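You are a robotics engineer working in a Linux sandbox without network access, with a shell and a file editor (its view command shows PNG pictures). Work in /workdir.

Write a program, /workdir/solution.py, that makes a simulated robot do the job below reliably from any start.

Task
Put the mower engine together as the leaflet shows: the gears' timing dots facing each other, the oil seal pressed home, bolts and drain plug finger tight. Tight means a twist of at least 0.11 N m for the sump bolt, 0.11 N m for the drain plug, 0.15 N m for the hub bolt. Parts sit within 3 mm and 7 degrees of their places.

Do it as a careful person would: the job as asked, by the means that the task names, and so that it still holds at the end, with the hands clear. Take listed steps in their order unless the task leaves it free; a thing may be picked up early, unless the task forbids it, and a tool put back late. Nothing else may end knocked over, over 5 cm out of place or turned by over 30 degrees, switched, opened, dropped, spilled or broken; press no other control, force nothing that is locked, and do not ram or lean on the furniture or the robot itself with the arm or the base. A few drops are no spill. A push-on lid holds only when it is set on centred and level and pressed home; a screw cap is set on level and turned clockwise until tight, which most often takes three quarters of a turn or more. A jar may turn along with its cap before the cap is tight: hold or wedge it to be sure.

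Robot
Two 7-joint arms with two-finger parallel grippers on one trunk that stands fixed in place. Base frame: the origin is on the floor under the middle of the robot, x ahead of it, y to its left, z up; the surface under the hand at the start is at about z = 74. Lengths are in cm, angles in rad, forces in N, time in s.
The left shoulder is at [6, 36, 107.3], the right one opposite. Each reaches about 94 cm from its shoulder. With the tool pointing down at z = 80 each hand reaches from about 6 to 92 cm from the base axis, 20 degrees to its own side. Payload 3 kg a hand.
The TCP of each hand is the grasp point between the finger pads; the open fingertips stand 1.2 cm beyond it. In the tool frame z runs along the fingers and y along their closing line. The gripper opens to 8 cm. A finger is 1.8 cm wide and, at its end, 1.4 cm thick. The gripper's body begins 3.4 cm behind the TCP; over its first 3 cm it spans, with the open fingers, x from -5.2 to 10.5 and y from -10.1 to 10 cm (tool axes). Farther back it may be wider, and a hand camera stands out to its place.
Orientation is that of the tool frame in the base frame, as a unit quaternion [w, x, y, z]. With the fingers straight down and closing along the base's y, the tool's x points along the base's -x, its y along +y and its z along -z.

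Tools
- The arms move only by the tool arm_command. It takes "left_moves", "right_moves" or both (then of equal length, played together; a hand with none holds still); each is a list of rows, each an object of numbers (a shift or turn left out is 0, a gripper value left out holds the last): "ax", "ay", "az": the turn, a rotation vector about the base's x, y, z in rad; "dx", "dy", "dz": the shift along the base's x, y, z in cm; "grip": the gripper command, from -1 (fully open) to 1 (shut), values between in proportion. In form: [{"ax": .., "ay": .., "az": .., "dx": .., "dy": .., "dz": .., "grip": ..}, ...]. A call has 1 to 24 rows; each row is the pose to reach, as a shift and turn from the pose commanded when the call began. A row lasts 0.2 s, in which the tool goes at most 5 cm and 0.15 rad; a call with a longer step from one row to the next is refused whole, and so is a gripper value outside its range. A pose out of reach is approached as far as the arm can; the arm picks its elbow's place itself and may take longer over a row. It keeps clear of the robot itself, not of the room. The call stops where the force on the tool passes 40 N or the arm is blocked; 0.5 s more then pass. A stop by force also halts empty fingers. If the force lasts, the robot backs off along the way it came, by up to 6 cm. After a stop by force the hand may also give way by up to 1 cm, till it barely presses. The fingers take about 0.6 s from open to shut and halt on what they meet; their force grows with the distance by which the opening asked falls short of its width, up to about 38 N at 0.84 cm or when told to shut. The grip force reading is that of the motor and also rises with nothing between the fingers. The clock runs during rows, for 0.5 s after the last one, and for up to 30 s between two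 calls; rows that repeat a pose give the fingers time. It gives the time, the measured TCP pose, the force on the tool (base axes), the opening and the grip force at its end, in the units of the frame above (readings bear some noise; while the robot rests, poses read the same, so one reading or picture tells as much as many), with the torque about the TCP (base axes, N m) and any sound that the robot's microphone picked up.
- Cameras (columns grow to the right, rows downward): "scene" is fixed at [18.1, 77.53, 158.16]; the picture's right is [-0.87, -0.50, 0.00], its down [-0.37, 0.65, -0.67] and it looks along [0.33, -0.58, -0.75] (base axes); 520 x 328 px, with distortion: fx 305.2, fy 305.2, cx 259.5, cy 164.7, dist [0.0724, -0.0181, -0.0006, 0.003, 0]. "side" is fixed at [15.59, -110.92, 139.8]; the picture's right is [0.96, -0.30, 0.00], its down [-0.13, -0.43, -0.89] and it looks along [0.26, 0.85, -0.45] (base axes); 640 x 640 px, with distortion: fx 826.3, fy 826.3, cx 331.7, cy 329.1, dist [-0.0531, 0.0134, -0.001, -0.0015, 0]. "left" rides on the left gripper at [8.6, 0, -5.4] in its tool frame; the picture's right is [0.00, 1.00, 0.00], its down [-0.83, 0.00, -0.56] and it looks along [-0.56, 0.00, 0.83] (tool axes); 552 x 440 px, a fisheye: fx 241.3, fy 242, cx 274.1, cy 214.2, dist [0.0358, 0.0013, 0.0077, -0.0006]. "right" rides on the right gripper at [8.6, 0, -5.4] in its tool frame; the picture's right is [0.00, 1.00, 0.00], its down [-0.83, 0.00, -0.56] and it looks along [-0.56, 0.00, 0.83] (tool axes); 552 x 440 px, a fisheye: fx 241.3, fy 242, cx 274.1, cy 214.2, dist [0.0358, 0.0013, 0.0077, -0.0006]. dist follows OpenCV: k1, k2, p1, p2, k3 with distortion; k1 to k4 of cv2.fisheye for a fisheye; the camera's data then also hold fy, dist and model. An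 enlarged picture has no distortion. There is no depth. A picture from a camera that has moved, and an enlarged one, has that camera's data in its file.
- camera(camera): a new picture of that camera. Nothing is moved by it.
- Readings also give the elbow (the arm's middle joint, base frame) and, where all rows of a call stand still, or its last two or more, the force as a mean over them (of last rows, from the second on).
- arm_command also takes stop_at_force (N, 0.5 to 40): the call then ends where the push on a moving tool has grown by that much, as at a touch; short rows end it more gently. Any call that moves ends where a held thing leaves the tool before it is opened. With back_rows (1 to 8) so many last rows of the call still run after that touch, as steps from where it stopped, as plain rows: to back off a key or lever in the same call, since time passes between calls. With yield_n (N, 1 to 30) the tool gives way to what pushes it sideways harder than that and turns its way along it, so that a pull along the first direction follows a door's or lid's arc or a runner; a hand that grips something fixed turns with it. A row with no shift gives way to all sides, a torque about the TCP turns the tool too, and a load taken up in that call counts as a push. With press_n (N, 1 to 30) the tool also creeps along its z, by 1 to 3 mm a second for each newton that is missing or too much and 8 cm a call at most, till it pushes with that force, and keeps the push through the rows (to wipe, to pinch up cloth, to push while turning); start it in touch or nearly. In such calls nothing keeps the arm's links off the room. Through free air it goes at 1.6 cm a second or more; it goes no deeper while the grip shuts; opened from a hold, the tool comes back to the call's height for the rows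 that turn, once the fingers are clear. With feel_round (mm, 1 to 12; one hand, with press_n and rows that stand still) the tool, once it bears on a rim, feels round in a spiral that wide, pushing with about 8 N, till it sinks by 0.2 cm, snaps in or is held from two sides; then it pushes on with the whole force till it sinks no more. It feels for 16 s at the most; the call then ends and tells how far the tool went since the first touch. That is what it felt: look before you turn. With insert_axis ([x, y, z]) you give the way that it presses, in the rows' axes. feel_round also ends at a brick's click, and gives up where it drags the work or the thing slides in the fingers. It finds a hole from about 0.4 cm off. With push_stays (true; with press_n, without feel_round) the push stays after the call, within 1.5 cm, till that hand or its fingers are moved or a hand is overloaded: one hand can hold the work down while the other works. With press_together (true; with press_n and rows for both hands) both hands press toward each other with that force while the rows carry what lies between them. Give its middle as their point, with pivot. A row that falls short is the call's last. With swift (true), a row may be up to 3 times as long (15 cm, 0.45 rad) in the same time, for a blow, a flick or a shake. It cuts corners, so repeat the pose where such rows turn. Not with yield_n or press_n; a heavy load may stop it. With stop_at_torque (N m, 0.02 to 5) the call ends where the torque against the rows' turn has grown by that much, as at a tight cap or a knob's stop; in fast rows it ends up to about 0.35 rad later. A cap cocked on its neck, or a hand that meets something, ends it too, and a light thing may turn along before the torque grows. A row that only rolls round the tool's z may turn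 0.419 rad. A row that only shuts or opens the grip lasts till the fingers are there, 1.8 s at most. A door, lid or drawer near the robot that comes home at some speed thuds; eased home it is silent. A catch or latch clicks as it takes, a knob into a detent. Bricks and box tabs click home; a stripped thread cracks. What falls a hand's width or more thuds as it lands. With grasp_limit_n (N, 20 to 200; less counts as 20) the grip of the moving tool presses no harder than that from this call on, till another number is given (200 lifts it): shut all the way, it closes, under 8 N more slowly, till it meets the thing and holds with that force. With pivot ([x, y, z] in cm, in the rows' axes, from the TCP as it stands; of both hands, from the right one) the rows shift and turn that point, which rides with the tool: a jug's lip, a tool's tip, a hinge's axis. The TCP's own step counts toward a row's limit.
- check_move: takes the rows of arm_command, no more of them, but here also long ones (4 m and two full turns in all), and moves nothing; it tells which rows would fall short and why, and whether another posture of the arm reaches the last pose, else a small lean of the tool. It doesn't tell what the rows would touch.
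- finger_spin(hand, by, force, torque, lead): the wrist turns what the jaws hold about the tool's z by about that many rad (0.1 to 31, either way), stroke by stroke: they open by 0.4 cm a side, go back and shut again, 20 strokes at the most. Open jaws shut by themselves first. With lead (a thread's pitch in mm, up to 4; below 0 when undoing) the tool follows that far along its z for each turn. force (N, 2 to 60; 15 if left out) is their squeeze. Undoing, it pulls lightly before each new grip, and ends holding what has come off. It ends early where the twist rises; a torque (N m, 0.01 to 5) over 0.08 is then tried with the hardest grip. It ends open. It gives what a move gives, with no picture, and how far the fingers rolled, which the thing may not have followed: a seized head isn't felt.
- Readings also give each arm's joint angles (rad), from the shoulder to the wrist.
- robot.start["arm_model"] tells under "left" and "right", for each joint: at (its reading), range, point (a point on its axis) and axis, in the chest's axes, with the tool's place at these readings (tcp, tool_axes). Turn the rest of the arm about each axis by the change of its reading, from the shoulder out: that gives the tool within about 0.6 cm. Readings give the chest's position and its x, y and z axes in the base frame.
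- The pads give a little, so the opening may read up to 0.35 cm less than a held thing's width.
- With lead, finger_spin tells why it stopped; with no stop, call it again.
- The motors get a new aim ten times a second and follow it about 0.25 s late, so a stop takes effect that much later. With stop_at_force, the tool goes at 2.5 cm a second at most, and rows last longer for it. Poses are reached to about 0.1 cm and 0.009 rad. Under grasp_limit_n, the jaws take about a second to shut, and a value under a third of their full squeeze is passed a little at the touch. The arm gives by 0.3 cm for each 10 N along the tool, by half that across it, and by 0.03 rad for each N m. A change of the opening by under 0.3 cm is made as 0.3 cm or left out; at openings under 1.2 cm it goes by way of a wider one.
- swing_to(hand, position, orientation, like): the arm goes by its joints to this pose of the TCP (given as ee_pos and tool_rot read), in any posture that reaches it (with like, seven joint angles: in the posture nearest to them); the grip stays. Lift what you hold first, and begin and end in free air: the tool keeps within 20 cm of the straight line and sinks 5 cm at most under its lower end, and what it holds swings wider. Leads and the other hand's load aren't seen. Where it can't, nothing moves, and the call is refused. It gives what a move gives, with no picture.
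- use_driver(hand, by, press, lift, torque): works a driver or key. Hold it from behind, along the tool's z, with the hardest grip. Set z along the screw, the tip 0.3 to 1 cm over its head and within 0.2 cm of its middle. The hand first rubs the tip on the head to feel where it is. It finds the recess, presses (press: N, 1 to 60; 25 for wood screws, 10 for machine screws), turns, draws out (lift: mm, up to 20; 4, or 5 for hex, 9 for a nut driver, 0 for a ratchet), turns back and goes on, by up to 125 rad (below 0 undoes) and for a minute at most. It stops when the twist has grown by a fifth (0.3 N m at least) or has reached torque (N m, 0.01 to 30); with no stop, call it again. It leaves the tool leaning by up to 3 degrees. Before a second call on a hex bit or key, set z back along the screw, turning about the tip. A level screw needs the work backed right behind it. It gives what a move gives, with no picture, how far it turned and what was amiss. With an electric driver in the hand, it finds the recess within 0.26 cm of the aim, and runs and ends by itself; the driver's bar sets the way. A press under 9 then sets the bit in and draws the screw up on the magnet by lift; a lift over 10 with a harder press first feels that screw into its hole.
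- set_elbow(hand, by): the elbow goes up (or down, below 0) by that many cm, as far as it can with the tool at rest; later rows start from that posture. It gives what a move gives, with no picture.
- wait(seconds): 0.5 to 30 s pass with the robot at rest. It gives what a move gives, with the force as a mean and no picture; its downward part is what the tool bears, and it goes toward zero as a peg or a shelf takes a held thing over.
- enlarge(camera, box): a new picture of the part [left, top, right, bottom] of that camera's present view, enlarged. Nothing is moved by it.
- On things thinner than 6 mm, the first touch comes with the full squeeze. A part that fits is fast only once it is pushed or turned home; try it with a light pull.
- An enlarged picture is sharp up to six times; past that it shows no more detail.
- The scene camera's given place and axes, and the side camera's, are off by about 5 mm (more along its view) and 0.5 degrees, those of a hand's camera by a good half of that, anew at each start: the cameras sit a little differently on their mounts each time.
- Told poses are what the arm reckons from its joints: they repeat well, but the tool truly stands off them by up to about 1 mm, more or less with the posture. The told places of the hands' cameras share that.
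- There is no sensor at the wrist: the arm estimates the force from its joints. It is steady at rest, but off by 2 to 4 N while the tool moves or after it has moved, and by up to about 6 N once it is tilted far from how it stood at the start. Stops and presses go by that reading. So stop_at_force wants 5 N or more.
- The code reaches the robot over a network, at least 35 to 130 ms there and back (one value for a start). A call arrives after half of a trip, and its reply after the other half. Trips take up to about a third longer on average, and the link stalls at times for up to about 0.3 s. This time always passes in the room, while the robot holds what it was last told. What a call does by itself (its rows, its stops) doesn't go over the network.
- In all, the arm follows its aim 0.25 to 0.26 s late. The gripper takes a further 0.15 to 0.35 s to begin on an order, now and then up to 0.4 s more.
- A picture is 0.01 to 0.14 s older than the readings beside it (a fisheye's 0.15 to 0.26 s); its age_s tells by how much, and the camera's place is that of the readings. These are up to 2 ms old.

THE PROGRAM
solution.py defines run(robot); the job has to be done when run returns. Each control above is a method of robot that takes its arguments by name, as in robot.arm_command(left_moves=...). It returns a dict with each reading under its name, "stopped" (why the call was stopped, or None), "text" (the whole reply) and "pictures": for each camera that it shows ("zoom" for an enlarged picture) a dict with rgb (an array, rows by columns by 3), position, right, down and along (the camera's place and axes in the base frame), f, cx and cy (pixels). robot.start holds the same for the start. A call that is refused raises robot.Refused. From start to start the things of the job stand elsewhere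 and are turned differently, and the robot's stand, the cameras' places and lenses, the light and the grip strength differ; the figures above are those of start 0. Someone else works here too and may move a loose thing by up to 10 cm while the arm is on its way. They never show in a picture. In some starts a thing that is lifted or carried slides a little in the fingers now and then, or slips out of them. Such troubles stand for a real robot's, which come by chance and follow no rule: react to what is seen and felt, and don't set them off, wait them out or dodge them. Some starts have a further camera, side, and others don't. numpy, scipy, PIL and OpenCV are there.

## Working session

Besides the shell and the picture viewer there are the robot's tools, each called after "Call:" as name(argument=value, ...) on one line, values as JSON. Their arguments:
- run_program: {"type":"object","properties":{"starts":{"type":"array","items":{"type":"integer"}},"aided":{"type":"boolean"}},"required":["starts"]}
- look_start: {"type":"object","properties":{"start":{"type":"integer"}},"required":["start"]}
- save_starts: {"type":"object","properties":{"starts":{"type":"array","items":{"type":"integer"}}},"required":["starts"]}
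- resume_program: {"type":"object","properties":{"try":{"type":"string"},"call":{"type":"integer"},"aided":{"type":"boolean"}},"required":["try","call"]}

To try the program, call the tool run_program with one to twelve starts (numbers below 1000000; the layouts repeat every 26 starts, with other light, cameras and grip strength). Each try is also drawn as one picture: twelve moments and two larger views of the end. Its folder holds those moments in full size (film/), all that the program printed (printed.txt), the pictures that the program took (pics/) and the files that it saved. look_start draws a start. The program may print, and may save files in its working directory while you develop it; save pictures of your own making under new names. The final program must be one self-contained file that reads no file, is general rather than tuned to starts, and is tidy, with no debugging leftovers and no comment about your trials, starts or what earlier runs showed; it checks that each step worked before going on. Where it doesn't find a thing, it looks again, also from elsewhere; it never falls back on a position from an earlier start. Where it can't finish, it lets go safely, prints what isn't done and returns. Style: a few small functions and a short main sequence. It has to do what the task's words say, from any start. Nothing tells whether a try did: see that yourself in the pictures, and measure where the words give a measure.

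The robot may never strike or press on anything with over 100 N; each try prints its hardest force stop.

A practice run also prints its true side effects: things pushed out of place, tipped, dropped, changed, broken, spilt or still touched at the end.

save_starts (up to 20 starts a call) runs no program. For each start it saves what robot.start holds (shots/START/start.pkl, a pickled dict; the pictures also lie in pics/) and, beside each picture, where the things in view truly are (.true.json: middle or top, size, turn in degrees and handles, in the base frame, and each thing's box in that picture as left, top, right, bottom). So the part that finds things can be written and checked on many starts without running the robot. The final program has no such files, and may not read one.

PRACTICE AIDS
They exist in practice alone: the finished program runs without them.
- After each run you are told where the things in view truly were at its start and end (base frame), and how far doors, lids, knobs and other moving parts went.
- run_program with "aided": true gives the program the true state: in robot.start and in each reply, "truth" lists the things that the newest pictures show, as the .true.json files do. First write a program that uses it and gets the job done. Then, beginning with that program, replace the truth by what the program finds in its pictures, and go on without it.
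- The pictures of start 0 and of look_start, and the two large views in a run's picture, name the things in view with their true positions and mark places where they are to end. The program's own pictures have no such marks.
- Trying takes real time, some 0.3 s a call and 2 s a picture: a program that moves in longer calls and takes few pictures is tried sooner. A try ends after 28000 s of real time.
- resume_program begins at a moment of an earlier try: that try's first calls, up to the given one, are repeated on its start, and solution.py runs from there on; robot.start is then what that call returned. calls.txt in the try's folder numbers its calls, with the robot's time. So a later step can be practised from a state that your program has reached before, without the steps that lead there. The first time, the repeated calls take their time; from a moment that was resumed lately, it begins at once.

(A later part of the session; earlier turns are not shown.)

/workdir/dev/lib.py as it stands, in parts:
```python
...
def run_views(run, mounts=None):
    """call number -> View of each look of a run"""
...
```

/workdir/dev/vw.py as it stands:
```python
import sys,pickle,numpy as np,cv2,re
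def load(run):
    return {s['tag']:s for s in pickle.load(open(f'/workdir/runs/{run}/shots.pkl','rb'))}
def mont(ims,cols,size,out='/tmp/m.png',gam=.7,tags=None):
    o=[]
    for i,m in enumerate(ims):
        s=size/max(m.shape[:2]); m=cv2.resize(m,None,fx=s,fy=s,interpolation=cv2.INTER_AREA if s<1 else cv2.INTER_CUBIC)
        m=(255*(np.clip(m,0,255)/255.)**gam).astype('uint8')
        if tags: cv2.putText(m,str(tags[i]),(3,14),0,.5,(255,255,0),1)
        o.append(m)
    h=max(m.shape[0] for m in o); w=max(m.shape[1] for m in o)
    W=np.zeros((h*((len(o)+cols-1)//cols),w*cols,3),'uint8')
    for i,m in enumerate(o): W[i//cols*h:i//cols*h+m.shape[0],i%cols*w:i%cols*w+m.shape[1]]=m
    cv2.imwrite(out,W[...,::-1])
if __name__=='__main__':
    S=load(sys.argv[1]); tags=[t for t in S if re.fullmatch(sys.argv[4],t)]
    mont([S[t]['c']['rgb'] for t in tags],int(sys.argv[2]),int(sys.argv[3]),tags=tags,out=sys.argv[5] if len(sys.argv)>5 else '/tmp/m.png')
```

View /tmp/m.png

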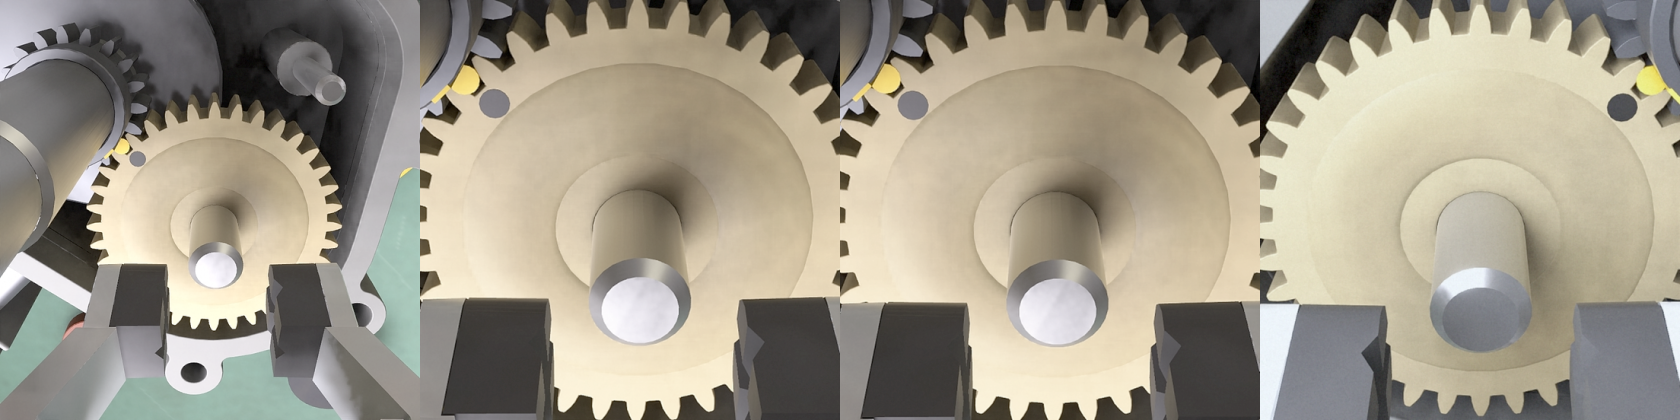

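```bash
cd /workdir && dev/lg 038_start5 123 145 'fit_|REPLAN' 170; dev/lg 038_start5 305 311 . 200;  dev/lg 038_start5 456 2000 'Trouble|GAUGE|>>|STOCK|CONFIRM|REPLAN' 100 | grep -v CONFIRM | head -60; grep -i -A3 "truly\|side effect" runs/038_start5/printed.txt | head
```

```text
 fit_0129_057_crankgear share 0.80 at [-14.362 6.344 0.015] yaw -40.2 moved [-0.004 0.003 0.01 ] turned [0. 0. 0.415]
REPLAN
 fit_0134_058_crankgear share 0.82 at [-14.336 6.35 0.014] yaw 99.8 moved [ 0.026 0.007 -0.001] turned [ 0. 0. -0.06]
REPLAN
 fit_0139_059_crankgear share 0.81 at [-14.335 6.355 0.012] yaw -40.2 moved [ 0.001 0.004 -0.002] turned [0. 0. 0.019]
REPLAN
 fit_0144_060_crankgear share 0.90 at [-14.455 6.358 0.059] yaw 99.7 moved [0. 0.003 0.047] turned [ 0. 0. -0.134]
REPLAN
>> approach 305 t675 crank gear@[-14.4,6.3,1.2] right cost 5.6 w3.1
 306 t678 arm_c r 9x[0.0,0.0,20.49] -> [-14.4,6.33,34.05] side 160 tilt 0.2 F[0.3,-1.2,0.1] o8.02 g0.0
 307 t683 swing r -> [-14.3,6.36,33.99] side -25 tilt 29.8 F[-0.1,-0.9,-0.9] o8.02 g0.0 dq 0.07
 308 t684 arm_c r 2x[0.0,0.0,0.0] g8.0 -> [-14.33,6.36,33.97] side -25 tilt 29.8 F[0.0,-0.9,-1.5] o8.02 g0.1
 309 t686 arm_c r 8x[0.0,0.0,-20.17] -> [-14.37,6.43,14.94] side -25 tilt 30.0 F[-0.6,-0.9,-0.9] o8.02 g0.1 right hand out of reach,approached as far as the arm can: row 6 (row 6: the arm would meet t
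 310 t687 arm_c r 4x[0.0,-0.06,-1.14] {'saf': 10.0} -> [-14.36,6.36,14.92] side -25 tilt 29.9 F[-0.3,0.1,0.0] o8.02 g0.1 right hand out of reach,approached as far as the arm can: row 1 (row 1: the arm
Trouble: the hand met something on its way down.
>> withdraw 310 t687
 311 t690 arm_c r 9x[0.0,0.0,19.04] -> [-14.33,6.35,33.88] side -25 tilt 29.9 F[-1.3,0.0,-1.1] o8.02 g0.0
>> take_stock 311 t690
>> gauge 456 t985 camshaft@[-0.0,5.4,6.4] 1.50
GAUGE camshaft 0.04 z 2.44
>> install 460 t985 strainer
>> approach 460 t985 strainer@[-8.7,-15.7,1.5] left cost 4.6 w2
>> pick 469 t1002 strainer@[-8.7,-15.4,1.6] left cost 4.6 w2
>> insert 472 t1007 strainer@[-8.7,-15.4,1.6] left cost 4.6 w2 
>> gauge 483 t1021 strainer@[-5.4,-2.4,7.3] 1.70
GAUGE strainer 0.06 z 5.86
>> install 486 t1021 governor gear
>> approach 486 t1021 governor gear@[14.5,11.2,1.0] left cost 3.5 w1.6
>> pick 495 t1037 governor gear@[14.4,11.2,1.0] left cost 3.5 w1.6
>> insert 498 t1043 governor gear@[14.4,11.2,1.0] left cost 3.5 w1.6 
>> gauge 511 t1062 governor gear@[-5.0,4.0,8.0] 1.50
GAUGE governor gear 0.08 z 7.08
>> install 514 t1062 washer
>> approach 514 t1062 washer@[-13.5,-21.4,1.3] left cost 3.5 w3.8
>> pick 523 t1077 washer@[-13.5,-21.4,1.5] left cost 3.5 w3.8
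>> insert 526 t1083 washer@[-13.5,-21.4,1.5] left cost 3.5 w3.8 
>> gauge 539 t1104 washer@[0.0,0.0,9.4] 6.20
GAUGE washer 0.00 z 9.20
>> install 542 t1104 spool
>> make_way 542 t1104 
Trouble: no hand gets at the spool.
>> withdraw 542 t1104
>> take_stock 543 t1116
STOCK ['leaflet@[27.0,0.0,13.0]','gasket@[9.7,-29.1,1.3]','cover@[-3.4,25.9,2.7]','hub@[21.3,22.5,1.
>> install 560 t1138 spool
>> make_way 560 t1138 
Trouble: no hand gets at the spool.
>> withdraw 560 t1138
>> take_stock 560 t1138
STOCK ['leaflet@[27.0,0.0,13.0]','gasket@[9.8,-28.9,1.3]','cover@[-3.5,25.9,2.7]','hub@[21.3,22.5,1.
>> install 579 t1199 spool
>> make_way 579 t1199 
Trouble: no hand gets at the spool.
>> withdraw 579 t1199
>> take_stock 579 t1199
STOCK ['leaflet@[27.0,0.0,13.0]','gasket@[9.8,-28.9,1.2]','cover@[-3.4,25.8,2.7]','hub@[21.3,22.8,1.
>> install 604 t1302 spool
>> make_way 604 t1302 
Trouble: no hand gets at the spool.
>> withdraw 604 t1302
>> take_stock 605 t1313
STOCK ['leaflet@[27.0,0.0,13.0]','gasket@[9.8,-28.8,1.2]','cover@[-3.4,25.9,2.7]','hub@[21.3,22.5,1.
>> install 638 t1394 spool
>> make_way 638 t1394 
Trouble: no hand gets at the spool.
>> withdraw 638 t1394
>> take_stock 639 t1405
STOCK ['leaflet@[26.5,0.0,13.0]','gasket@[9.7,-28.9,1.2]','cover@[-3.7,25.9,2.7]','hub@[21.3,22.5,1.
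>> install 660 t1458 spool
>> make_way 660 t1458 
Trouble: no hand gets at the spool.
>> withdraw 660 t1458
>> take_stock 661 t1478
Trouble: swing_to was refused: it found no way there; nothing moved.
>> withdraw 673 t1498
```

```bash
cd /workdir && cat > /tmp/d.py <<'EOF'
from lib import *
vs5=run_views('038_start5'); 
mont([vs5[k].rgb for k in (129,134,139,144)],4,420)
EOF
dev/r /tmp/d.py && echo ok
```

```text
ok
```

View /tmp/m.png

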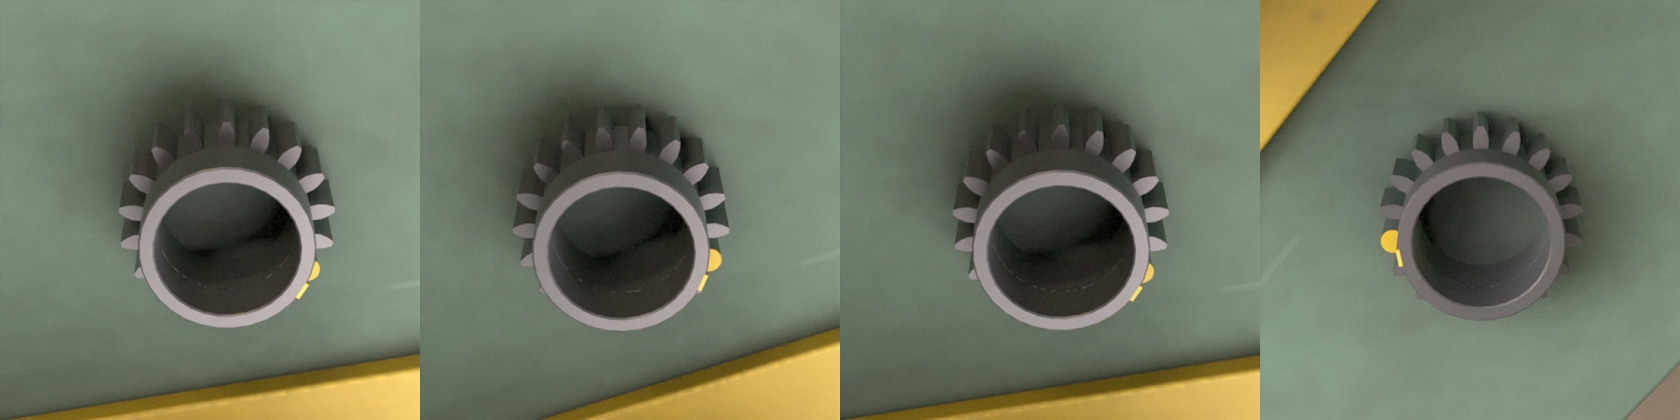

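```bash
cd /workdir && dev/lg 038_start0 0 200 'CONFIRM|fit_' 130 | head -40; cat dev/fits.py
```

```text
 fit_0058_001_strainer share 0.54 at [-10.331 -28.068 0.049] yaw 0.0 moved [-0.007 0.021 -0.018]
 fit_0058_002_strainer share 0.54 at [-10.331 -28.068 0.034] yaw 0.0 moved [ 0. -0. -0.015]
CONFIRM strainer@[-10.3,-28.1,1.5] False [(0.53)]
 fit_0062_003_strainer share 0.41 at [-6.304 10.714 1.579] yaw -44.2 axis [ 0.714 -0.7 0.011] moved [ 0.014 -0.028 -0.02 ] turned 
 fit_0062_004_strainer share 0.42 at [-6.304 10.708 1.6 ] yaw -43.9 axis [ 0.715 -0.699 0. ] moved [ 0.015 -0.034 -0. ] turned [ 0
 fit_0062_005_strainer share 0.43 at [-6.391 10.623 1.547] yaw 131.2 axis [ 0.656 -0.755 -0.023] moved [ 0.011 0.018 -0.053] turne
 fit_0062_006_strainer share 0.45 at [-6.326 10.639 1.6 ] yaw -48.7 axis [ 0.631 -0.776 0. ] moved [ 0.076 0.033 -0. ] turned [ 0.
CONFIRM strainer@[-5.4,9.5,1.6] False [(0.22)]
 fit_0066_007_strainer share 0.40 at [-16.86 -27.549 1.048] yaw 10.4 axis [-0.977 -0.208 -0.036] moved [0.029 0.039 0.048] turned 
 fit_0066_008_strainer share 0.37 at [-16.889 -27.643 1. ] yaw -171.1 axis [-0.988 -0.157 0. ] moved [ 0. -0.055 -0. ] turned [0. 
 fit_0066_009_strainer share 0.42 at [-16.854 -27.699 1.031] yaw 4.1 axis [-0.998 -0.059 -0.018] moved [-0.009 -0.094 0.031] turne
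 fit_0066_010_strainer share 0.44 at [-16.873 -27.744 1. ] yaw -175.3 axis [-0.999 -0.037 0. ] moved [-0.027 -0.139 0. ] turned [-
CONFIRM strainer@[-18.4,-27.8,1.0] False [(0.22)]
 fit_0070_011_strainer share 0.38 at [-15.454 -29.261 1.038] yaw -66.0 axis [-0.405 0.914 -0.016] moved [0.048 0.012 0.037] turned
 fit_0070_012_strainer share 0.39 at [-15.417 -29.334 1. ] yaw 114.1 axis [-0.4 0.917 0. ] moved [ 0.085 -0.06 -0. ] turned [-0. 0
 fit_0070_013_strainer share 0.41 at [-15.83 -29.02 0.903] yaw 110.0 axis [-0.352 0.935 0.04 ] moved [-0.008 0.055 -0.097] turned 
 fit_0070_014_strainer share 0.38 at [-15.786 -29.084 1. ] yaw 109.3 axis [-0.361 0.933 0. ] moved [ 0.036 -0.009 -0. ] turned [ 0
CONFIRM strainer@[-16.3,-27.7,1.0] False [(0.21)]
 fit_0074_015_strainer share 0.35 at [ -8.811 -28.077 0.953] yaw 5.0 axis [-0.998 -0.059 -0.007] moved [ 0.008 -0.05 -0.047] turne
 fit_0074_016_strainer share 0.34 at [ -8.809 -28.084 1. ] yaw -173.3 axis [-0.998 -0.056 0. ] moved [ 0.01 -0.057 -0. ] turned [-
 fit_0074_017_strainer share 0.34 at [-10.68 -28.045 1.014] yaw -177.4 axis [ 1. 0.029 -0. ] moved [0.016 0.049 0.014] turned [-0.
 fit_0074_018_strainer share 0.34 at [-10.679 -28.043 1. ] yaw 3.5 axis [1. 0.029 0. ] moved [0.017 0.05 0. ] turned [ 0. 0. -1.83
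CONFIRM strainer@[-9.4,-27.7,1.0] False [(0.2)]
 fit_0078_019_spool share 0.90 at [11.629 10.53 -0.009] yaw 0.0 moved [-0.021 0.071 0.019]
 fit_0078_020_spool share 0.89 at [11.629 10.53 0.006] yaw 0.0 moved [0. 0. 0.015]
CONFIRM spool@[11.6,10.5,0.7] False [(0.56)]
 fit_0082_021_spool share 0.37 at [11.287 10.138 1. ] yaw -137.5 axis [ 0.699 0.647 -0.305] moved [-0.02 0.015 -0.007] turned [ 0.
 fit_0082_022_spool share 0.35 at [11.274 10.145 1.026] yaw -137.5 axis [ 0.703 0.64 -0.309] moved [-0.033 0.023 0.003] turned [-0
 fit_0082_023_spool share 0.40 at [11.326 10.104 1.054] yaw -124.8 axis [ 0.57 0.762 -0.308] moved [-0.001 -0.002 0.028] turned [-
 fit_0082_024_spool share 0.38 at [11.325 10.103 1.024] yaw -124.8 axis [ 0.575 0.758 -0.309] moved [-0.003 -0.003 0.001] turned [
CONFIRM spool@[11.7,10.6,0.8] False [(0.3)]
 fit_0086_025_spool share 0.62 at [ 1.614 -33.937 -0.016] yaw 0.0 moved [ 0.001 -0.007 0.001]
 fit_0086_026_spool share 0.62 at [ 1.614 -33.938 -0.015] yaw 0.0 moved [-0.03 -0. 0.001]
CONFIRM spool@[1.6,-33.9,0.7] False [(0.27)]
 fit_0090_027_spool share 0.31 at [ 2.514 -21.394 0.976] yaw -166.8 axis [ 0.924 0.253 -0.288] moved [ 0.085 0.022 -0.026] turned 
 fit_0090_028_spool share 0.29 at [ 2.515 -21.39 0.994] yaw -166.7 axis [ 0.916 0.255 -0.309] moved [ 0.086 0.026 -0.029] turned [
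 fit_0090_029_spool share 0.26 at [ 3.923 -20.513 0.981] yaw 73.4 axis [-0.287 -0.914 -0.287] moved [ 0.111 -0.054 -0.021] turned 
 fit_0090_030_spool share 0.23 at [ 3.899 -20.519 1.012] yaw 73.4 axis [-0.271 -0.912 -0.309] moved [ 0.086 -0.06 -0.011] turned [
CONFIRM spool@[3.7,-20.9,0.8] False [(0.25)]
 fit_0094_031_spool share 0.28 at [-10.505 -28.541 1.039] yaw -103.0 axis [ 0.213 0.922 -0.323] moved [ 0.027 0.1 -0.007] turned [
import sys,glob,re,cv2
sys.path.insert(0,'/workdir/dev')
from vw import mont
d=sorted(glob.glob(f'/workdir/runs/{sys.argv[1]}*'),key=len)[0]
fs=[f for f in sorted(glob.glob(d+'/*.jpg')) if re.search(sys.argv[4],f.split('/')[-1])]
print(len(fs))
mont([cv2.imread(f)[...,::-1] for f in fs[:24]],int(sys.argv[2]),int(sys.argv[3]),gam=1,tags=[f.split('/')[-1][4:-4] for f in fs])
```

```bash
cd /workdir && python3 dev/fits.py 038_start0 4 400 '0058_002|0078_020|0086_026|0062_006'
```

```text
4
```

View /tmp/m.png

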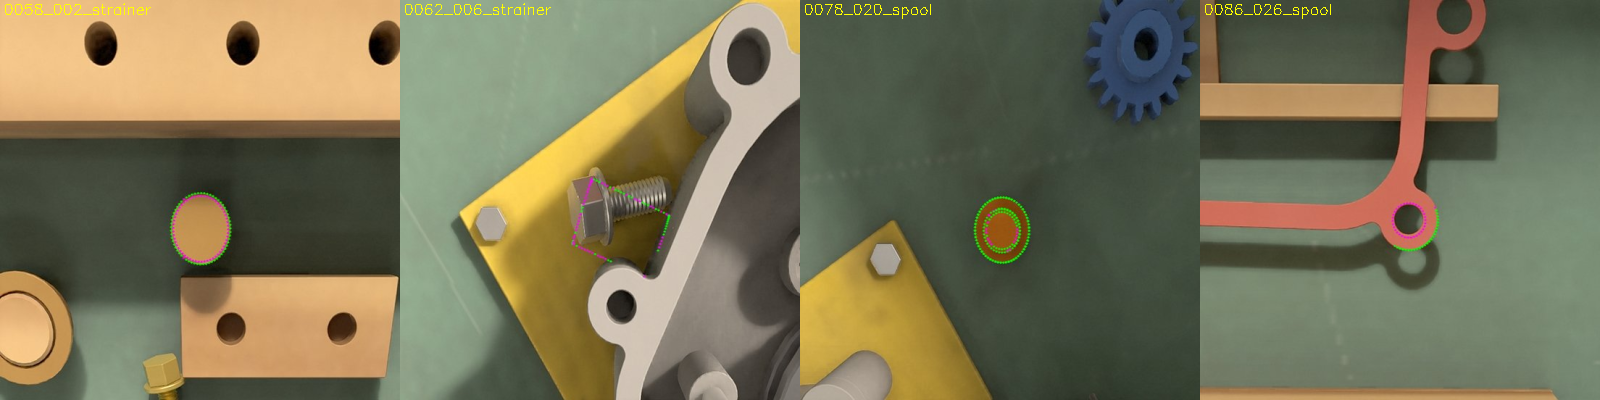

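```bash
cd /workdir && dev/lg 038_start5 0 330 'CONFIRM|fit_' 70 | grep -B1 "CONFIRM \(hub\|dowel\|strainer@.-8.6\)" | grep -v "^--" | paste - - | cut -c1-150; python3 dev/fits.py 038_start5 4 400 '_00(99|67)_.*|_0103_04[3-9]|_01(15|19|23)_.*|_0111_' ; ls runs/038_start5/*.jpg | sed -n 1,58p | xargs -n1 basename | tr '\n' ' '
```

```text
 fit_0067_006_strainer share 0.46 at [ -8.617 -15.407 0.168] yaw 0.0 m	CONFIRM strainer@[-8.6,-15.4,1.7] False [(0.59)]
 fit_0103_040_hubbolt share 0.27 at [15.49 66.748 0.404] yaw -154.9 ax	CONFIRM hub bolt@[14.8,65.6,0.9] False [(0.44)]
 fit_0107_044_hubbolt share 0.19 at [12.136 65.173 0.404] yaw -60.3 ax	CONFIRM hub bolt@[13.7,64.8,0.9] False [(0.41)]
 fit_0111_048_hubbolt share 0.27 at [17.082 65.06 0.412] yaw -172.3 ax	CONFIRM hub bolt@[15.6,64.7,0.9] False [(0.34)]
 fit_0115_052_hubbolt share 0.75 at [17.099 0.243 0.402] yaw -6.5 axis	CONFIRM hub bolt@[18.0,1.6,0.9] True [(0.32)]
 fit_0119_054_dowel share 0.93 at [-14.147 -13.412 0.029] yaw 0.0 move	CONFIRM dowel@[-14.1,-13.4,1.2] True [(0.54)]
 fit_0123_056_dowel share 0.78 at [14.589 64.463 0.016] yaw 0.0 moved 	CONFIRM dowel@[14.6,64.5,1.2] True [(0.47)]
 fit_0199_072_hubbolt share 0.25 at [15.641 66.697 0.394] yaw -119.0 a	CONFIRM hub bolt@[15.0,65.3,0.9] False [(0.56)]
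 fit_0272_084_dowel share 0.90 at [-17.463 -24.701 -0.016] yaw 0.0 mov	CONFIRM dowel@[-17.5,-24.7,1.2] True [(0.5)]
18
fit_0059_001_crankgear.jpg fit_0059_002_crankgear.jpg fit_0063_003_seal.jpg fit_0063_004_seal.jpg fit_0067_005_strainer.jpg fit_0067_006_strainer.jpg fit_0071_007_strainer.jpg fit_0071_008_strainer.jpg fit_0071_009_strainer.jpg fit_0071_010_strainer.jpg fit_0075_011_strainer.jpg fit_0075_012_strainer.jpg fit_0075_013_strainer.jpg fit_0075_014_strainer.jpg fit_0079_015_strainer.jpg fit_0079_016_strainer.jpg fit_0079_017_strainer.jpg fit_0079_018_strainer.jpg fit_0083_019_strainer.jpg fit_0083_020_strainer.jpg fit_0083_021_strainer.jpg fit_0083_022_strainer.jpg fit_0087_023_spool.jpg fit_0087_024_spool.jpg fit_0091_025_sumpbolt.jpg fit_0091_026_sumpbolt.jpg fit_0091_027_sumpbolt.jpg fit_0091_028_sumpbolt.jpg fit_0095_029_sumpbolt.jpg fit_0095_030_sumpbolt.jpg fit_0095_031_sumpbolt.jpg fit_0095_032_sumpbolt.jpg fit_0099_033_sumpbolt.jpg fit_0099_034_sumpbolt.jpg fit_0099_035_sumpbolt.jpg fit_0099_036_sumpbolt.jpg fit_0103_037_hubbolt.jpg fit_0103_038_hubbolt.jpg fit_0103_039_hubbolt.jpg fit_0103_040_hubbolt.jpg fit_0107_041_hubbolt.jpg fit_0107_042_hubbolt.jpg fit_0107_043_hubbolt.jpg fit_0107_044_hubbolt.jpg fit_0111_045_hubbolt.jpg fit_0111_046_hubbolt.jpg fit_0111_047_hubbolt.jpg fit_0111_048_hubbolt.jpg fit_0115_049_hubbolt.jpg fit_0115_050_hubbolt.jpg fit_0115_051_hubbolt.jpg fit_0115_052_hubbolt.jpg fit_0119_053_dowel.jpg fit_0119_054_dowel.jpg fit_0123_055_dowel.jpg fit_0123_056_dowel.jpg fit_0129_057_crankgear.jpg fit_0134_058_crankgear.jpg 
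```

```bash
cd /workdir && python3 dev/fits.py 038_start5 5 340 '0067_006|0103_040|0115_052|0119_054|0123_056'
```

```text
5
```

View /tmp/m.png

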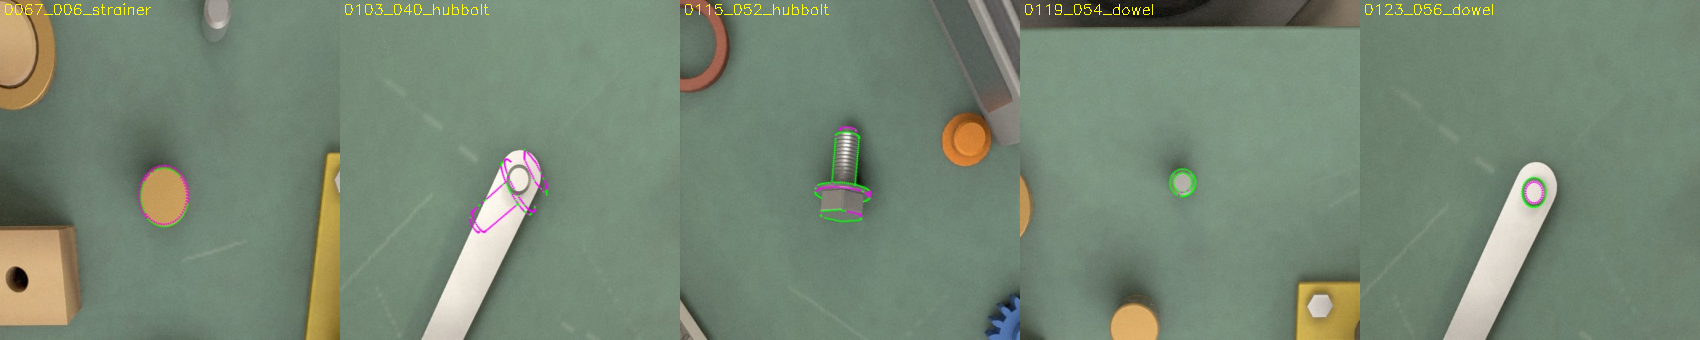

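```bash
cd /workdir && grep -h -o "out of reach.*" runs/03[4-8]*/log.txt | cut -c1-220 | sed -E 's/row [0-9]+//g' | sort | uniq -c | sort -rn | head; grep -h REFUSED runs/03[4-8]*/log.txt | cut -c1-330 | head -12; dev/lg 038_start5 668 675 . 260 | head; dev/lg 038_start9 347 430 . 150 | grep -v "swing" | head -80
```

```text
      1 out of reach, approached as far as the arm can:  (: the arm would meet the other arm; short by 1.1 cm and 0.0 rad)
      1 out of reach, approached as far as the arm can:  (: the arm would meet the other arm; short by 0.5 cm and 0.0 rad)
   REFUSED swing_to {'hand': 'left', 'position': [49.80568446817437, -28.841884023195995, 107.80020933448418], 'orientation': [0.0, 0.9659258262890682, -0.2588190451025207, 0.0], 'like': [0.9771528349251984, 0.9251558491069094, -0.00013970694579116497, 0.8121924845354653, 0.0001009777506785847, 1.4042996386054662, -2.68861376866
   REFUSED swing_to {'hand': 'right', 'position': [49.621735479056, 28.532475546684275, 107.82231519604315], 'orientation': [0.0, 0.9659258262890682, 0.25881904510252085, 0.0], 'like': [0.9764171250897001, 0.8962649617707557, -0.0001577976067873664, 0.8623290260325465, 0.00019702170970919308, 1.3829133330648327, -2.6888515430565
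   REFUSED swing_to {'hand': 'right', 'position': [74.44056002811956, 3.204184994957571, 107.57169123577015], 'orientation': [0.0, 0.258819045102521, 0.9659258262890682, 0.0], 'like': [0.5196376320635852, 0.9922147290893817, 0.0007649438075792834, 0.6984370780094084, -0.000761527775972178, 1.4509275960910288, 1.0440111304508433]
   REFUSED swing_to {'hand': 'right', 'position': [74.36462156216672, 2.975982337385842, 107.75413734747404], 'orientation': [0.0, 0.258819045102521, 0.9659258262890682, 0.0], 'like': [0.517486210020672, 0.9700134660819347, 0.0008499228335918237, 0.7331509557540146, -0.0007429940171258541, 1.438325044159985, 1.0419603919623694]}
   REFUSED swing_to {'hand': 'right', 'position': [21.478104359207165, 37.32569641384108, 108.07734317249536], 'orientation': [-0.06526309611002577, 0.858616436401261, 0.495722430686905, 0.11303899832181542], 'like': [1.3913419818529815, 0.500157202302328, -0.01638898710913657, 1.4138355907999227, -0.09185584190127095, 0.9813831
   REFUSED swing_to {'hand': 'right', 'position': [21.478104359207165, 37.32569641384108, 108.07734317249536], 'orientation': [-0.06526309611002577, 0.858616436401261, 0.495722430686905, 0.11303899832181542], 'like': [1.3922981595590562, 0.5001626128954054, -0.0176215116703077, 1.4138469859710014, -0.09113087208687862, 0.9813452
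 669 t1493 swing r -> [-11.94,-15.02,34.01] side -0 tilt 15.1 F[-0.2,0.5,-0.5] o7.98 g0.1 dq 0.03
 REFUSED swing_to {'hand': 'right','position': [21.478104359207165,37.32569641384108,108.07734317249536],'orientation': [-0.06526309611002577,0.858616436401261,0.495722430686905,0.11303899832181542],'like': [1.3913419818529815,0.500157202302328,-0.016388987109
 671 t1495 swing r -> [-13.0,-5.57,35.66] side 15 tilt 13.8 F[1.2,-1.7,-1.3] o7.98 g0.1 dq 0.13
 672 t1496 swing r -> [-15.73,3.54,36.07] side 29 tilt 13.9 F[1.0,-0.8,-1.2] o7.98 g0.0 dq 0.01
 673 t1498 swing r -> [-20.12,11.96,35.55] side 44 tilt 14.2 F[1.4,-0.4,-0.8] o7.98 g0.0 dq 0.01
 REFUSED swing_to {'hand': 'right','position': [21.478104359207165,37.32569641384108,108.07734317249536],'orientation': [-0.06526309611002577,0.858616436401261,0.495722430686905,0.11303899832181542],'like': [1.3922981595590562,0.5001626128954054,-0.01762151167
Trouble: swing_to was refused: it found no way there; nothing moved.
Not done: spool,dowel,gasket,cover,sump bolt,drain plug,seal,pulley,hub,hub bolt (swing_to was refused: it found no way there; nothing moved).
>> withdraw 673 t1498
SUM t1498 673 calls ['the crank gear does not keep still.','the crank gear does not keep still.','the hand met something on its way down.','the dot on the camshaft does not face the other gear.','no hand gets at the spool.','no hand gets at the spool.','no han
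>> install 347 t635 dowel
>> approach 347 t635 dowel@[0.7,-46.5,1.2] right cost 2.0 w1
 348 t644 arm_c l 9x[0.0,0.0,20.77] -> [-5.16,4.14,34.17] side 0 tilt 15.2 F[1.2,0.1,-0.4] o2.12 g0.1
 351 t653 arm_c r 2x[0.0,0.0,0.0] g8.0 -> [0.73,-46.57,33.92] side 90 tilt 0.2 F[-1.2,1.8,-0.8] o7.99 g0.1
 353 t655 arm_c r 8x[-0.0,-0.02,-20.39] -> [0.71,-46.59,13.51] side 90 tilt 0.2 F[-1.4,0.8,-1.0] o7.99 g0.1
 fit_0354_067_dowel share 0.92 at [ 0.749 -46.607 0.012] yaw 0.0 moved [0.015 0.063 0.058]
 355 t656 arm_c r 3x[0.01,-0.05,-2.62] -> [0.71,-46.61,10.92] side 90 tilt 0.2 F[-1.8,1.4,-0.2] o7.99 g0.1
 356 t659 arm_c r 7x[0.0,0.0,-4.84] {'saf': 10.0} -> [0.7,-46.62,6.09] side 90 tilt 0.2 F[-1.6,-0.8,0.3] o7.99 g0.1
 fit_0357_068_dowel share 0.95 at [ 0.749 -46.566 0.095] yaw 0.0 moved [-0. 0.071 0.083]
>> pick 357 t659 dowel@[0.7,-46.6,1.3] right cost 2.0 w1
 358 t661 arm_c r 2x[0.0,0.0,0.0] g1.9 -> [0.69,-46.62,6.09] side 90 tilt 0.2 F[-1.7,-0.9,0.3] o1.85 g0.0
 359 t664 arm_c r 9x[-0.01,0.04,-3.39] {'saf': 10.0} -> [0.71,-46.57,2.75] side 90 tilt 0.2 F[-2.1,1.6,1.4] o1.85 g0.0
 360 t665 arm_c r 2x[0.0,0.0,0.0] g0.0 {'grasp_limit_n': 200} -> [0.71,-46.57,2.76] side 90 tilt 0.2 F[-2.1,1.6,1.6] o0.9 g27.0
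>> insert 360 t665 dowel@[0.7,-46.6,1.3] right cost 2.0 w1 
 361 t668 arm_c r 8x[0.0,0.0,5.72] -> [0.71,-46.57,8.45] side 90 tilt 0.2 F[-1.7,0.0,-0.2] o0.9 g27.5
 369 t678 arm_c r 4x[0.0,0.0,-7.68] -> [-0.92,11.03,13.48] side -60 tilt 0.2 F[-1.6,2.5,-0.7] o0.9 g26.1
 370 t680 arm_c r 4x[0.0,0.0,-2.0] {'saf': 10.0} -> [-0.94,11.04,11.42] side -60 tilt 0.2 F[-1.2,0.5,1.2] o0.9 g26.9
 fit_0371_069_dowel share 0.94 at [-0.9 11.028 8.824] yaw -149.9 axis [-0. 0.002 1. ] moved [ 0.077 -0.111 0.069]
 fit_0371_070_dowel share 0.94 at [-0.901 11.03 8.816] yaw -149.9 axis [-0.003 0.006 1. ] moved [ 0.075 -0.109 0.061] turned [-0.246 -0.133 0.001]
 fit_0373_071_case share 0.82 at [ 0.015 -0.043 0.06 ] yaw 0.0 moved [ 0.015 -0.043 0.06 ]
 374 t682 arm_c r 3x[0.06,0.0,-0.39] -> [-0.93,11.0,11.08] side -60 tilt 0.2 F[-1.6,1.7,1.2] o0.9 g26.7
 375 t683 arm_c r 9x[0.0,0.0,-1.6] {'saf': 10} -> [-0.84,11.02,10.63] side -60 tilt 0.2 F[-2.1,1.9,0.6] o0.9 g27.2 stopped in row 6 (right hand): TOUC
 376 t685 arm_c r 7x[-0.06,0.0,-1.17] {'saf': 10} -> [-0.88,11.02,10.59] side -60 tilt 0.1 F[-1.4,1.8,0.6] o0.9 g27.4 stopped in row 4 (right hand): T
 377 t686 arm_c r 3x[-0.02,0.0,0.87] {'saf': 10.0} -> [-0.89,11.01,11.4] side -60 tilt 0.2 F[-1.6,1.0,-0.8] o0.9 g27.2
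 fit_0378_072_dowel share 0.90 at [-0.858 10.942 8.845] yaw -149.9 axis [-0. 0.002 1. ] moved [-0.009 -0.045 0.041]
 fit_0378_073_dowel share 0.94 at [-0.858 10.938 8.825] yaw -149.9 axis [-0.006 0.018 1. ] moved [-0.008 -0.049 0.021] turned [-0.893 -0.326 0.003]
 fit_0380_074_case share 0.83 at [ 0.012 -0.038 0.053] yaw 0.0 moved [ 0.012 -0.038 0.053]
 381 t688 arm_c r 3x[-0.01,0.05,-0.45] -> [-0.89,10.98,10.97] side -60 tilt 0.2 F[-2.6,1.4,-1.4] o0.9 g26.9
 382 t689 arm_c r 9x[0.0,0.0,-1.6] {'saf': 10} -> [-0.87,11.02,10.58] side -60 tilt 0.1 F[-3.0,-0.4,-1.4] o0.9 g27.5 stopped in row 5 (right hand): TO
 383 t691 arm_c r 7x[-0.02,0.05,-1.16] {'saf': 10} -> [-0.87,11.03,10.57] side -60 tilt 0.2 F[-2.7,-0.2,-1.2] o0.9 g27.1 stopped in row 4 (right hand)
 384 t692 arm_c r 3x[-0.02,0.04,0.85] {'saf': 10.0} -> [-0.86,11.14,11.46] side -60 tilt 0.4 F[-3.7,0.5,-1.4] o0.9 g26.4
 fit_0385_075_dowel share 0.90 at [-0.805 11.061 8.876] yaw -149.9 axis [ 0.002 -0.006 1. ] moved [ 0.029 -0.033 -0.019]
 fit_0385_076_dowel share 0.92 at [-0.816 11.069 8.846] yaw -149.9 axis [-0.002 0.011 1. ] moved [ 0.018 -0.024 -0.049] turned [-0.98 -0.229 0.003]
 fit_0387_077_case share 0.85 at [ 0.012 -0.062 0.052] yaw 0.0 moved [ 0.012 -0.062 0.052]
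 388 t694 arm_c r 3x[0.11,0.01,-0.41] -> [-0.71,11.08,11.01] side -60 tilt 0.4 F[-3.5,1.3,-0.9] o0.9 g27.3
 389 t695 arm_c r 9x[0.0,0.0,-1.6] {'saf': 10} -> [-0.7,11.13,10.74] side -60 tilt 0.4 F[-3.7,0.4,-1.5] o0.9 g26.8 stopped in row 6 (right hand): TOUC
 390 t697 arm_c r 8x[-0.1,-0.04,-1.31,-0.01,-0.0,-0.0] {'saf': 10} -> [-0.75,11.12,10.73] side -60 tilt 0.3 F[-3.1,0.4,-1.3] o0.9 g27.6 stopped in row
 391 t698 arm_c r 3x[-0.05,-0.03,0.7,-0.01,-0.0,-0.0] {'saf': 10.0} -> [-0.85,11.1,11.46] side -60 tilt 0.5 F[-2.1,0.1,-2.4] o0.9 g26.9
 fit_0392_078_dowel share 0.91 at [-0.811 10.967 8.908] yaw -150.0 axis [0.003 0.005 1. ] moved [-0.013 -0.016 0.021]
 fit_0392_079_dowel share 0.94 at [-0.829 10.979 8.875] yaw -150.0 axis [0.002 0.022 1. ] moved [-0.03 -0.004 -0.011] turned [-1.017 -0.086 0.006]
 fit_0394_080_case share 0.83 at [-0.024 -0.052 0.034] yaw 0.0 moved [-0.024 -0.052 0.034]
 395 t700 arm_c r 4x[-0.28,0.05,-0.44] -> [-1.07,11.16,10.99] side -60 tilt 0.5 F[-2.2,-0.3,-1.8] o0.9 g27.2
 396 t702 arm_c r 9x[0.0,0.0,-1.6] {'saf': 10} -> [-1.08,11.17,10.71] side -60 tilt 0.5 F[-1.9,-0.9,-1.7] o0.9 g27.2 stopped in row 6 (right hand): TO
 397 t703 arm_c r 8x[0.02,-0.04,-1.32] {'saf': 10} -> [-1.07,11.17,10.7] side -60 tilt 0.5 F[-2.1,-0.9,-1.9] o0.9 g27.2 stopped in row 4 (right hand):
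 398 t704 arm_c r 3x[0.01,-0.04,0.69,0.01,-0.0,-0.0] {'saf': 10.0} -> [-1.11,11.07,11.4] side -60 tilt 0.3 F[-0.2,-0.9,-1.5] o0.9 g27.1
 fit_0399_081_dowel share 0.86 at [-1.1 10.98 8.881] yaw -149.9 axis [-0.003 -0.006 1. ] moved [ 0.006 -0.06 0.034]
 fit_0399_082_dowel share 0.91 at [-1.12 10.993 8.846] yaw -149.9 axis [0.005 0.017 1. ] moved [-0.014 -0.047 -0.001] turned [-1.309 0.421 0.002]
 fit_0401_083_case share 0.82 at [-0.012 -0.06 0.053] yaw 0.0 moved [-0.012 -0.06 0.053]
 402 t706 arm_c r 3x[0.16,0.08,-0.4] -> [-0.94,11.13,11.0] side -60 tilt 0.3 F[-1.0,-0.1,-1.8] o0.9 g26.9
 403 t708 arm_c r 9x[0.0,0.0,-1.6] {'saf': 10} -> [-0.95,11.11,10.61] side -60 tilt 0.3 F[0.0,0.4,-1.3] o0.9 g26.6 stopped in row 5 (right hand): TOUC
 404 t709 arm_c r 7x[0.06,0.1,-1.23,-0.01,0.0,-0.0] {'saf': 10} -> [-0.97,11.11,10.56] side -60 tilt 0.3 F[-0.5,-1.1,-1.3] o0.92 g26.7 stopped in row 
 405 t710 arm_c r 3x[0.08,0.1,0.82,-0.01,0.0,-0.0] {'saf': 10.0} -> [-0.87,11.3,11.42] side -60 tilt 0.6 F[-0.2,0.5,-0.6] o0.92 g27.1
 fit_0406_084_dowel share 0.80 at [-0.832 11.12 8.941] yaw -149.9 axis [0.003 0.007 1. ] moved [ 0.041 -0.057 0.049]
 fit_0406_085_dowel share 0.92 at [-0.859 11.143 8.884] yaw -149.9 axis [0.006 0.048 0.999] moved [ 0.014 -0.034 -0.008] turned [-2.316 0.198 0.01 ]
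 fit_0408_086_case share 0.83 at [-0.006 -0.052 0.049] yaw 0.0 moved [-0.006 -0.052 0.049]
 409 t712 arm_c r 3x[-0.01,-0.29,-0.4,0.04,-0.0,0.0] -> [-0.92,11.03,11.0] side -60 tilt 1.8 F[-0.3,0.0,-0.2] o0.92 g26.4
 410 t714 arm_c r 9x[0.0,0.0,-1.6] {'saf': 10} -> [-0.92,11.03,10.55] side -60 tilt 1.8 F[0.4,-0.6,-1.3] o0.9 g26.7 stopped in row 6 (right hand): TOU
 411 t715 arm_c r 7x[0.02,-0.11,-1.16,0.01,-0.0,0.0] {'saf': 10} -> [-0.93,11.02,10.54] side -60 tilt 1.8 F[0.3,-0.6,-1.1] o0.9 g27.1 stopped in row 4
Trouble: the dowel does not go in.
>> withdraw 411 t715
>> set_down 411 t715 
 412 t718 arm_c r 13x[0.0,0.0,10.64] -> [-0.86,11.03,21.18] side -60 tilt 2.0 F[-1.8,-0.6,-0.2] o0.9 g26.9
 420 t729 arm_c r 5x[0.0,0.0,-10.18] -> [0.78,-46.51,11.01] side 90 tilt 0.1 F[-3.8,0.1,-3.1] o0.9 g27.5
 421 t732 arm_c r 9x[0.0,0.0,-6.24] {'saf': 10.0} -> [0.79,-46.5,4.73] side 90 tilt 0.1 F[-2.0,0.7,-1.8] o0.9 g26.5
 422 t735 arm_c r 9x[0.0,0.0,-1.92] {'saf': 10.0} -> [0.79,-46.53,2.81] side 90 tilt 0.1 F[-1.5,0.8,-2.4] o0.9 g27.3
 423 t736 arm_c r 2x[0.0,0.0,0.0] g2.4 -> [0.79,-46.53,2.82] side 90 tilt 0.1 F[-1.8,0.6,-2.6] o2.39 g0.1
 424 t738 arm_c r 7x[0.04,-0.01,2.48] -> [0.82,-46.53,5.3] side 90 tilt 0.1 F[-1.3,0.7,-2.3] o2.39 g0.0
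 425 t741 arm_c r 11x[0.0,0.0,28.7] -> [0.79,-46.5,34.0] side 90 tilt 0.1 F[-2.0,1.5,-1.6] o2.39 g0.1
>> take_stock 425 t741
 427 t745 arm_c r 3x[0.0,0.0,0.0] g8.0 -> [-10.57,-45.55,34.03] side 120 tilt 15.1 F[-2.3,1.0,-1.9] o7.99 g0.1
```

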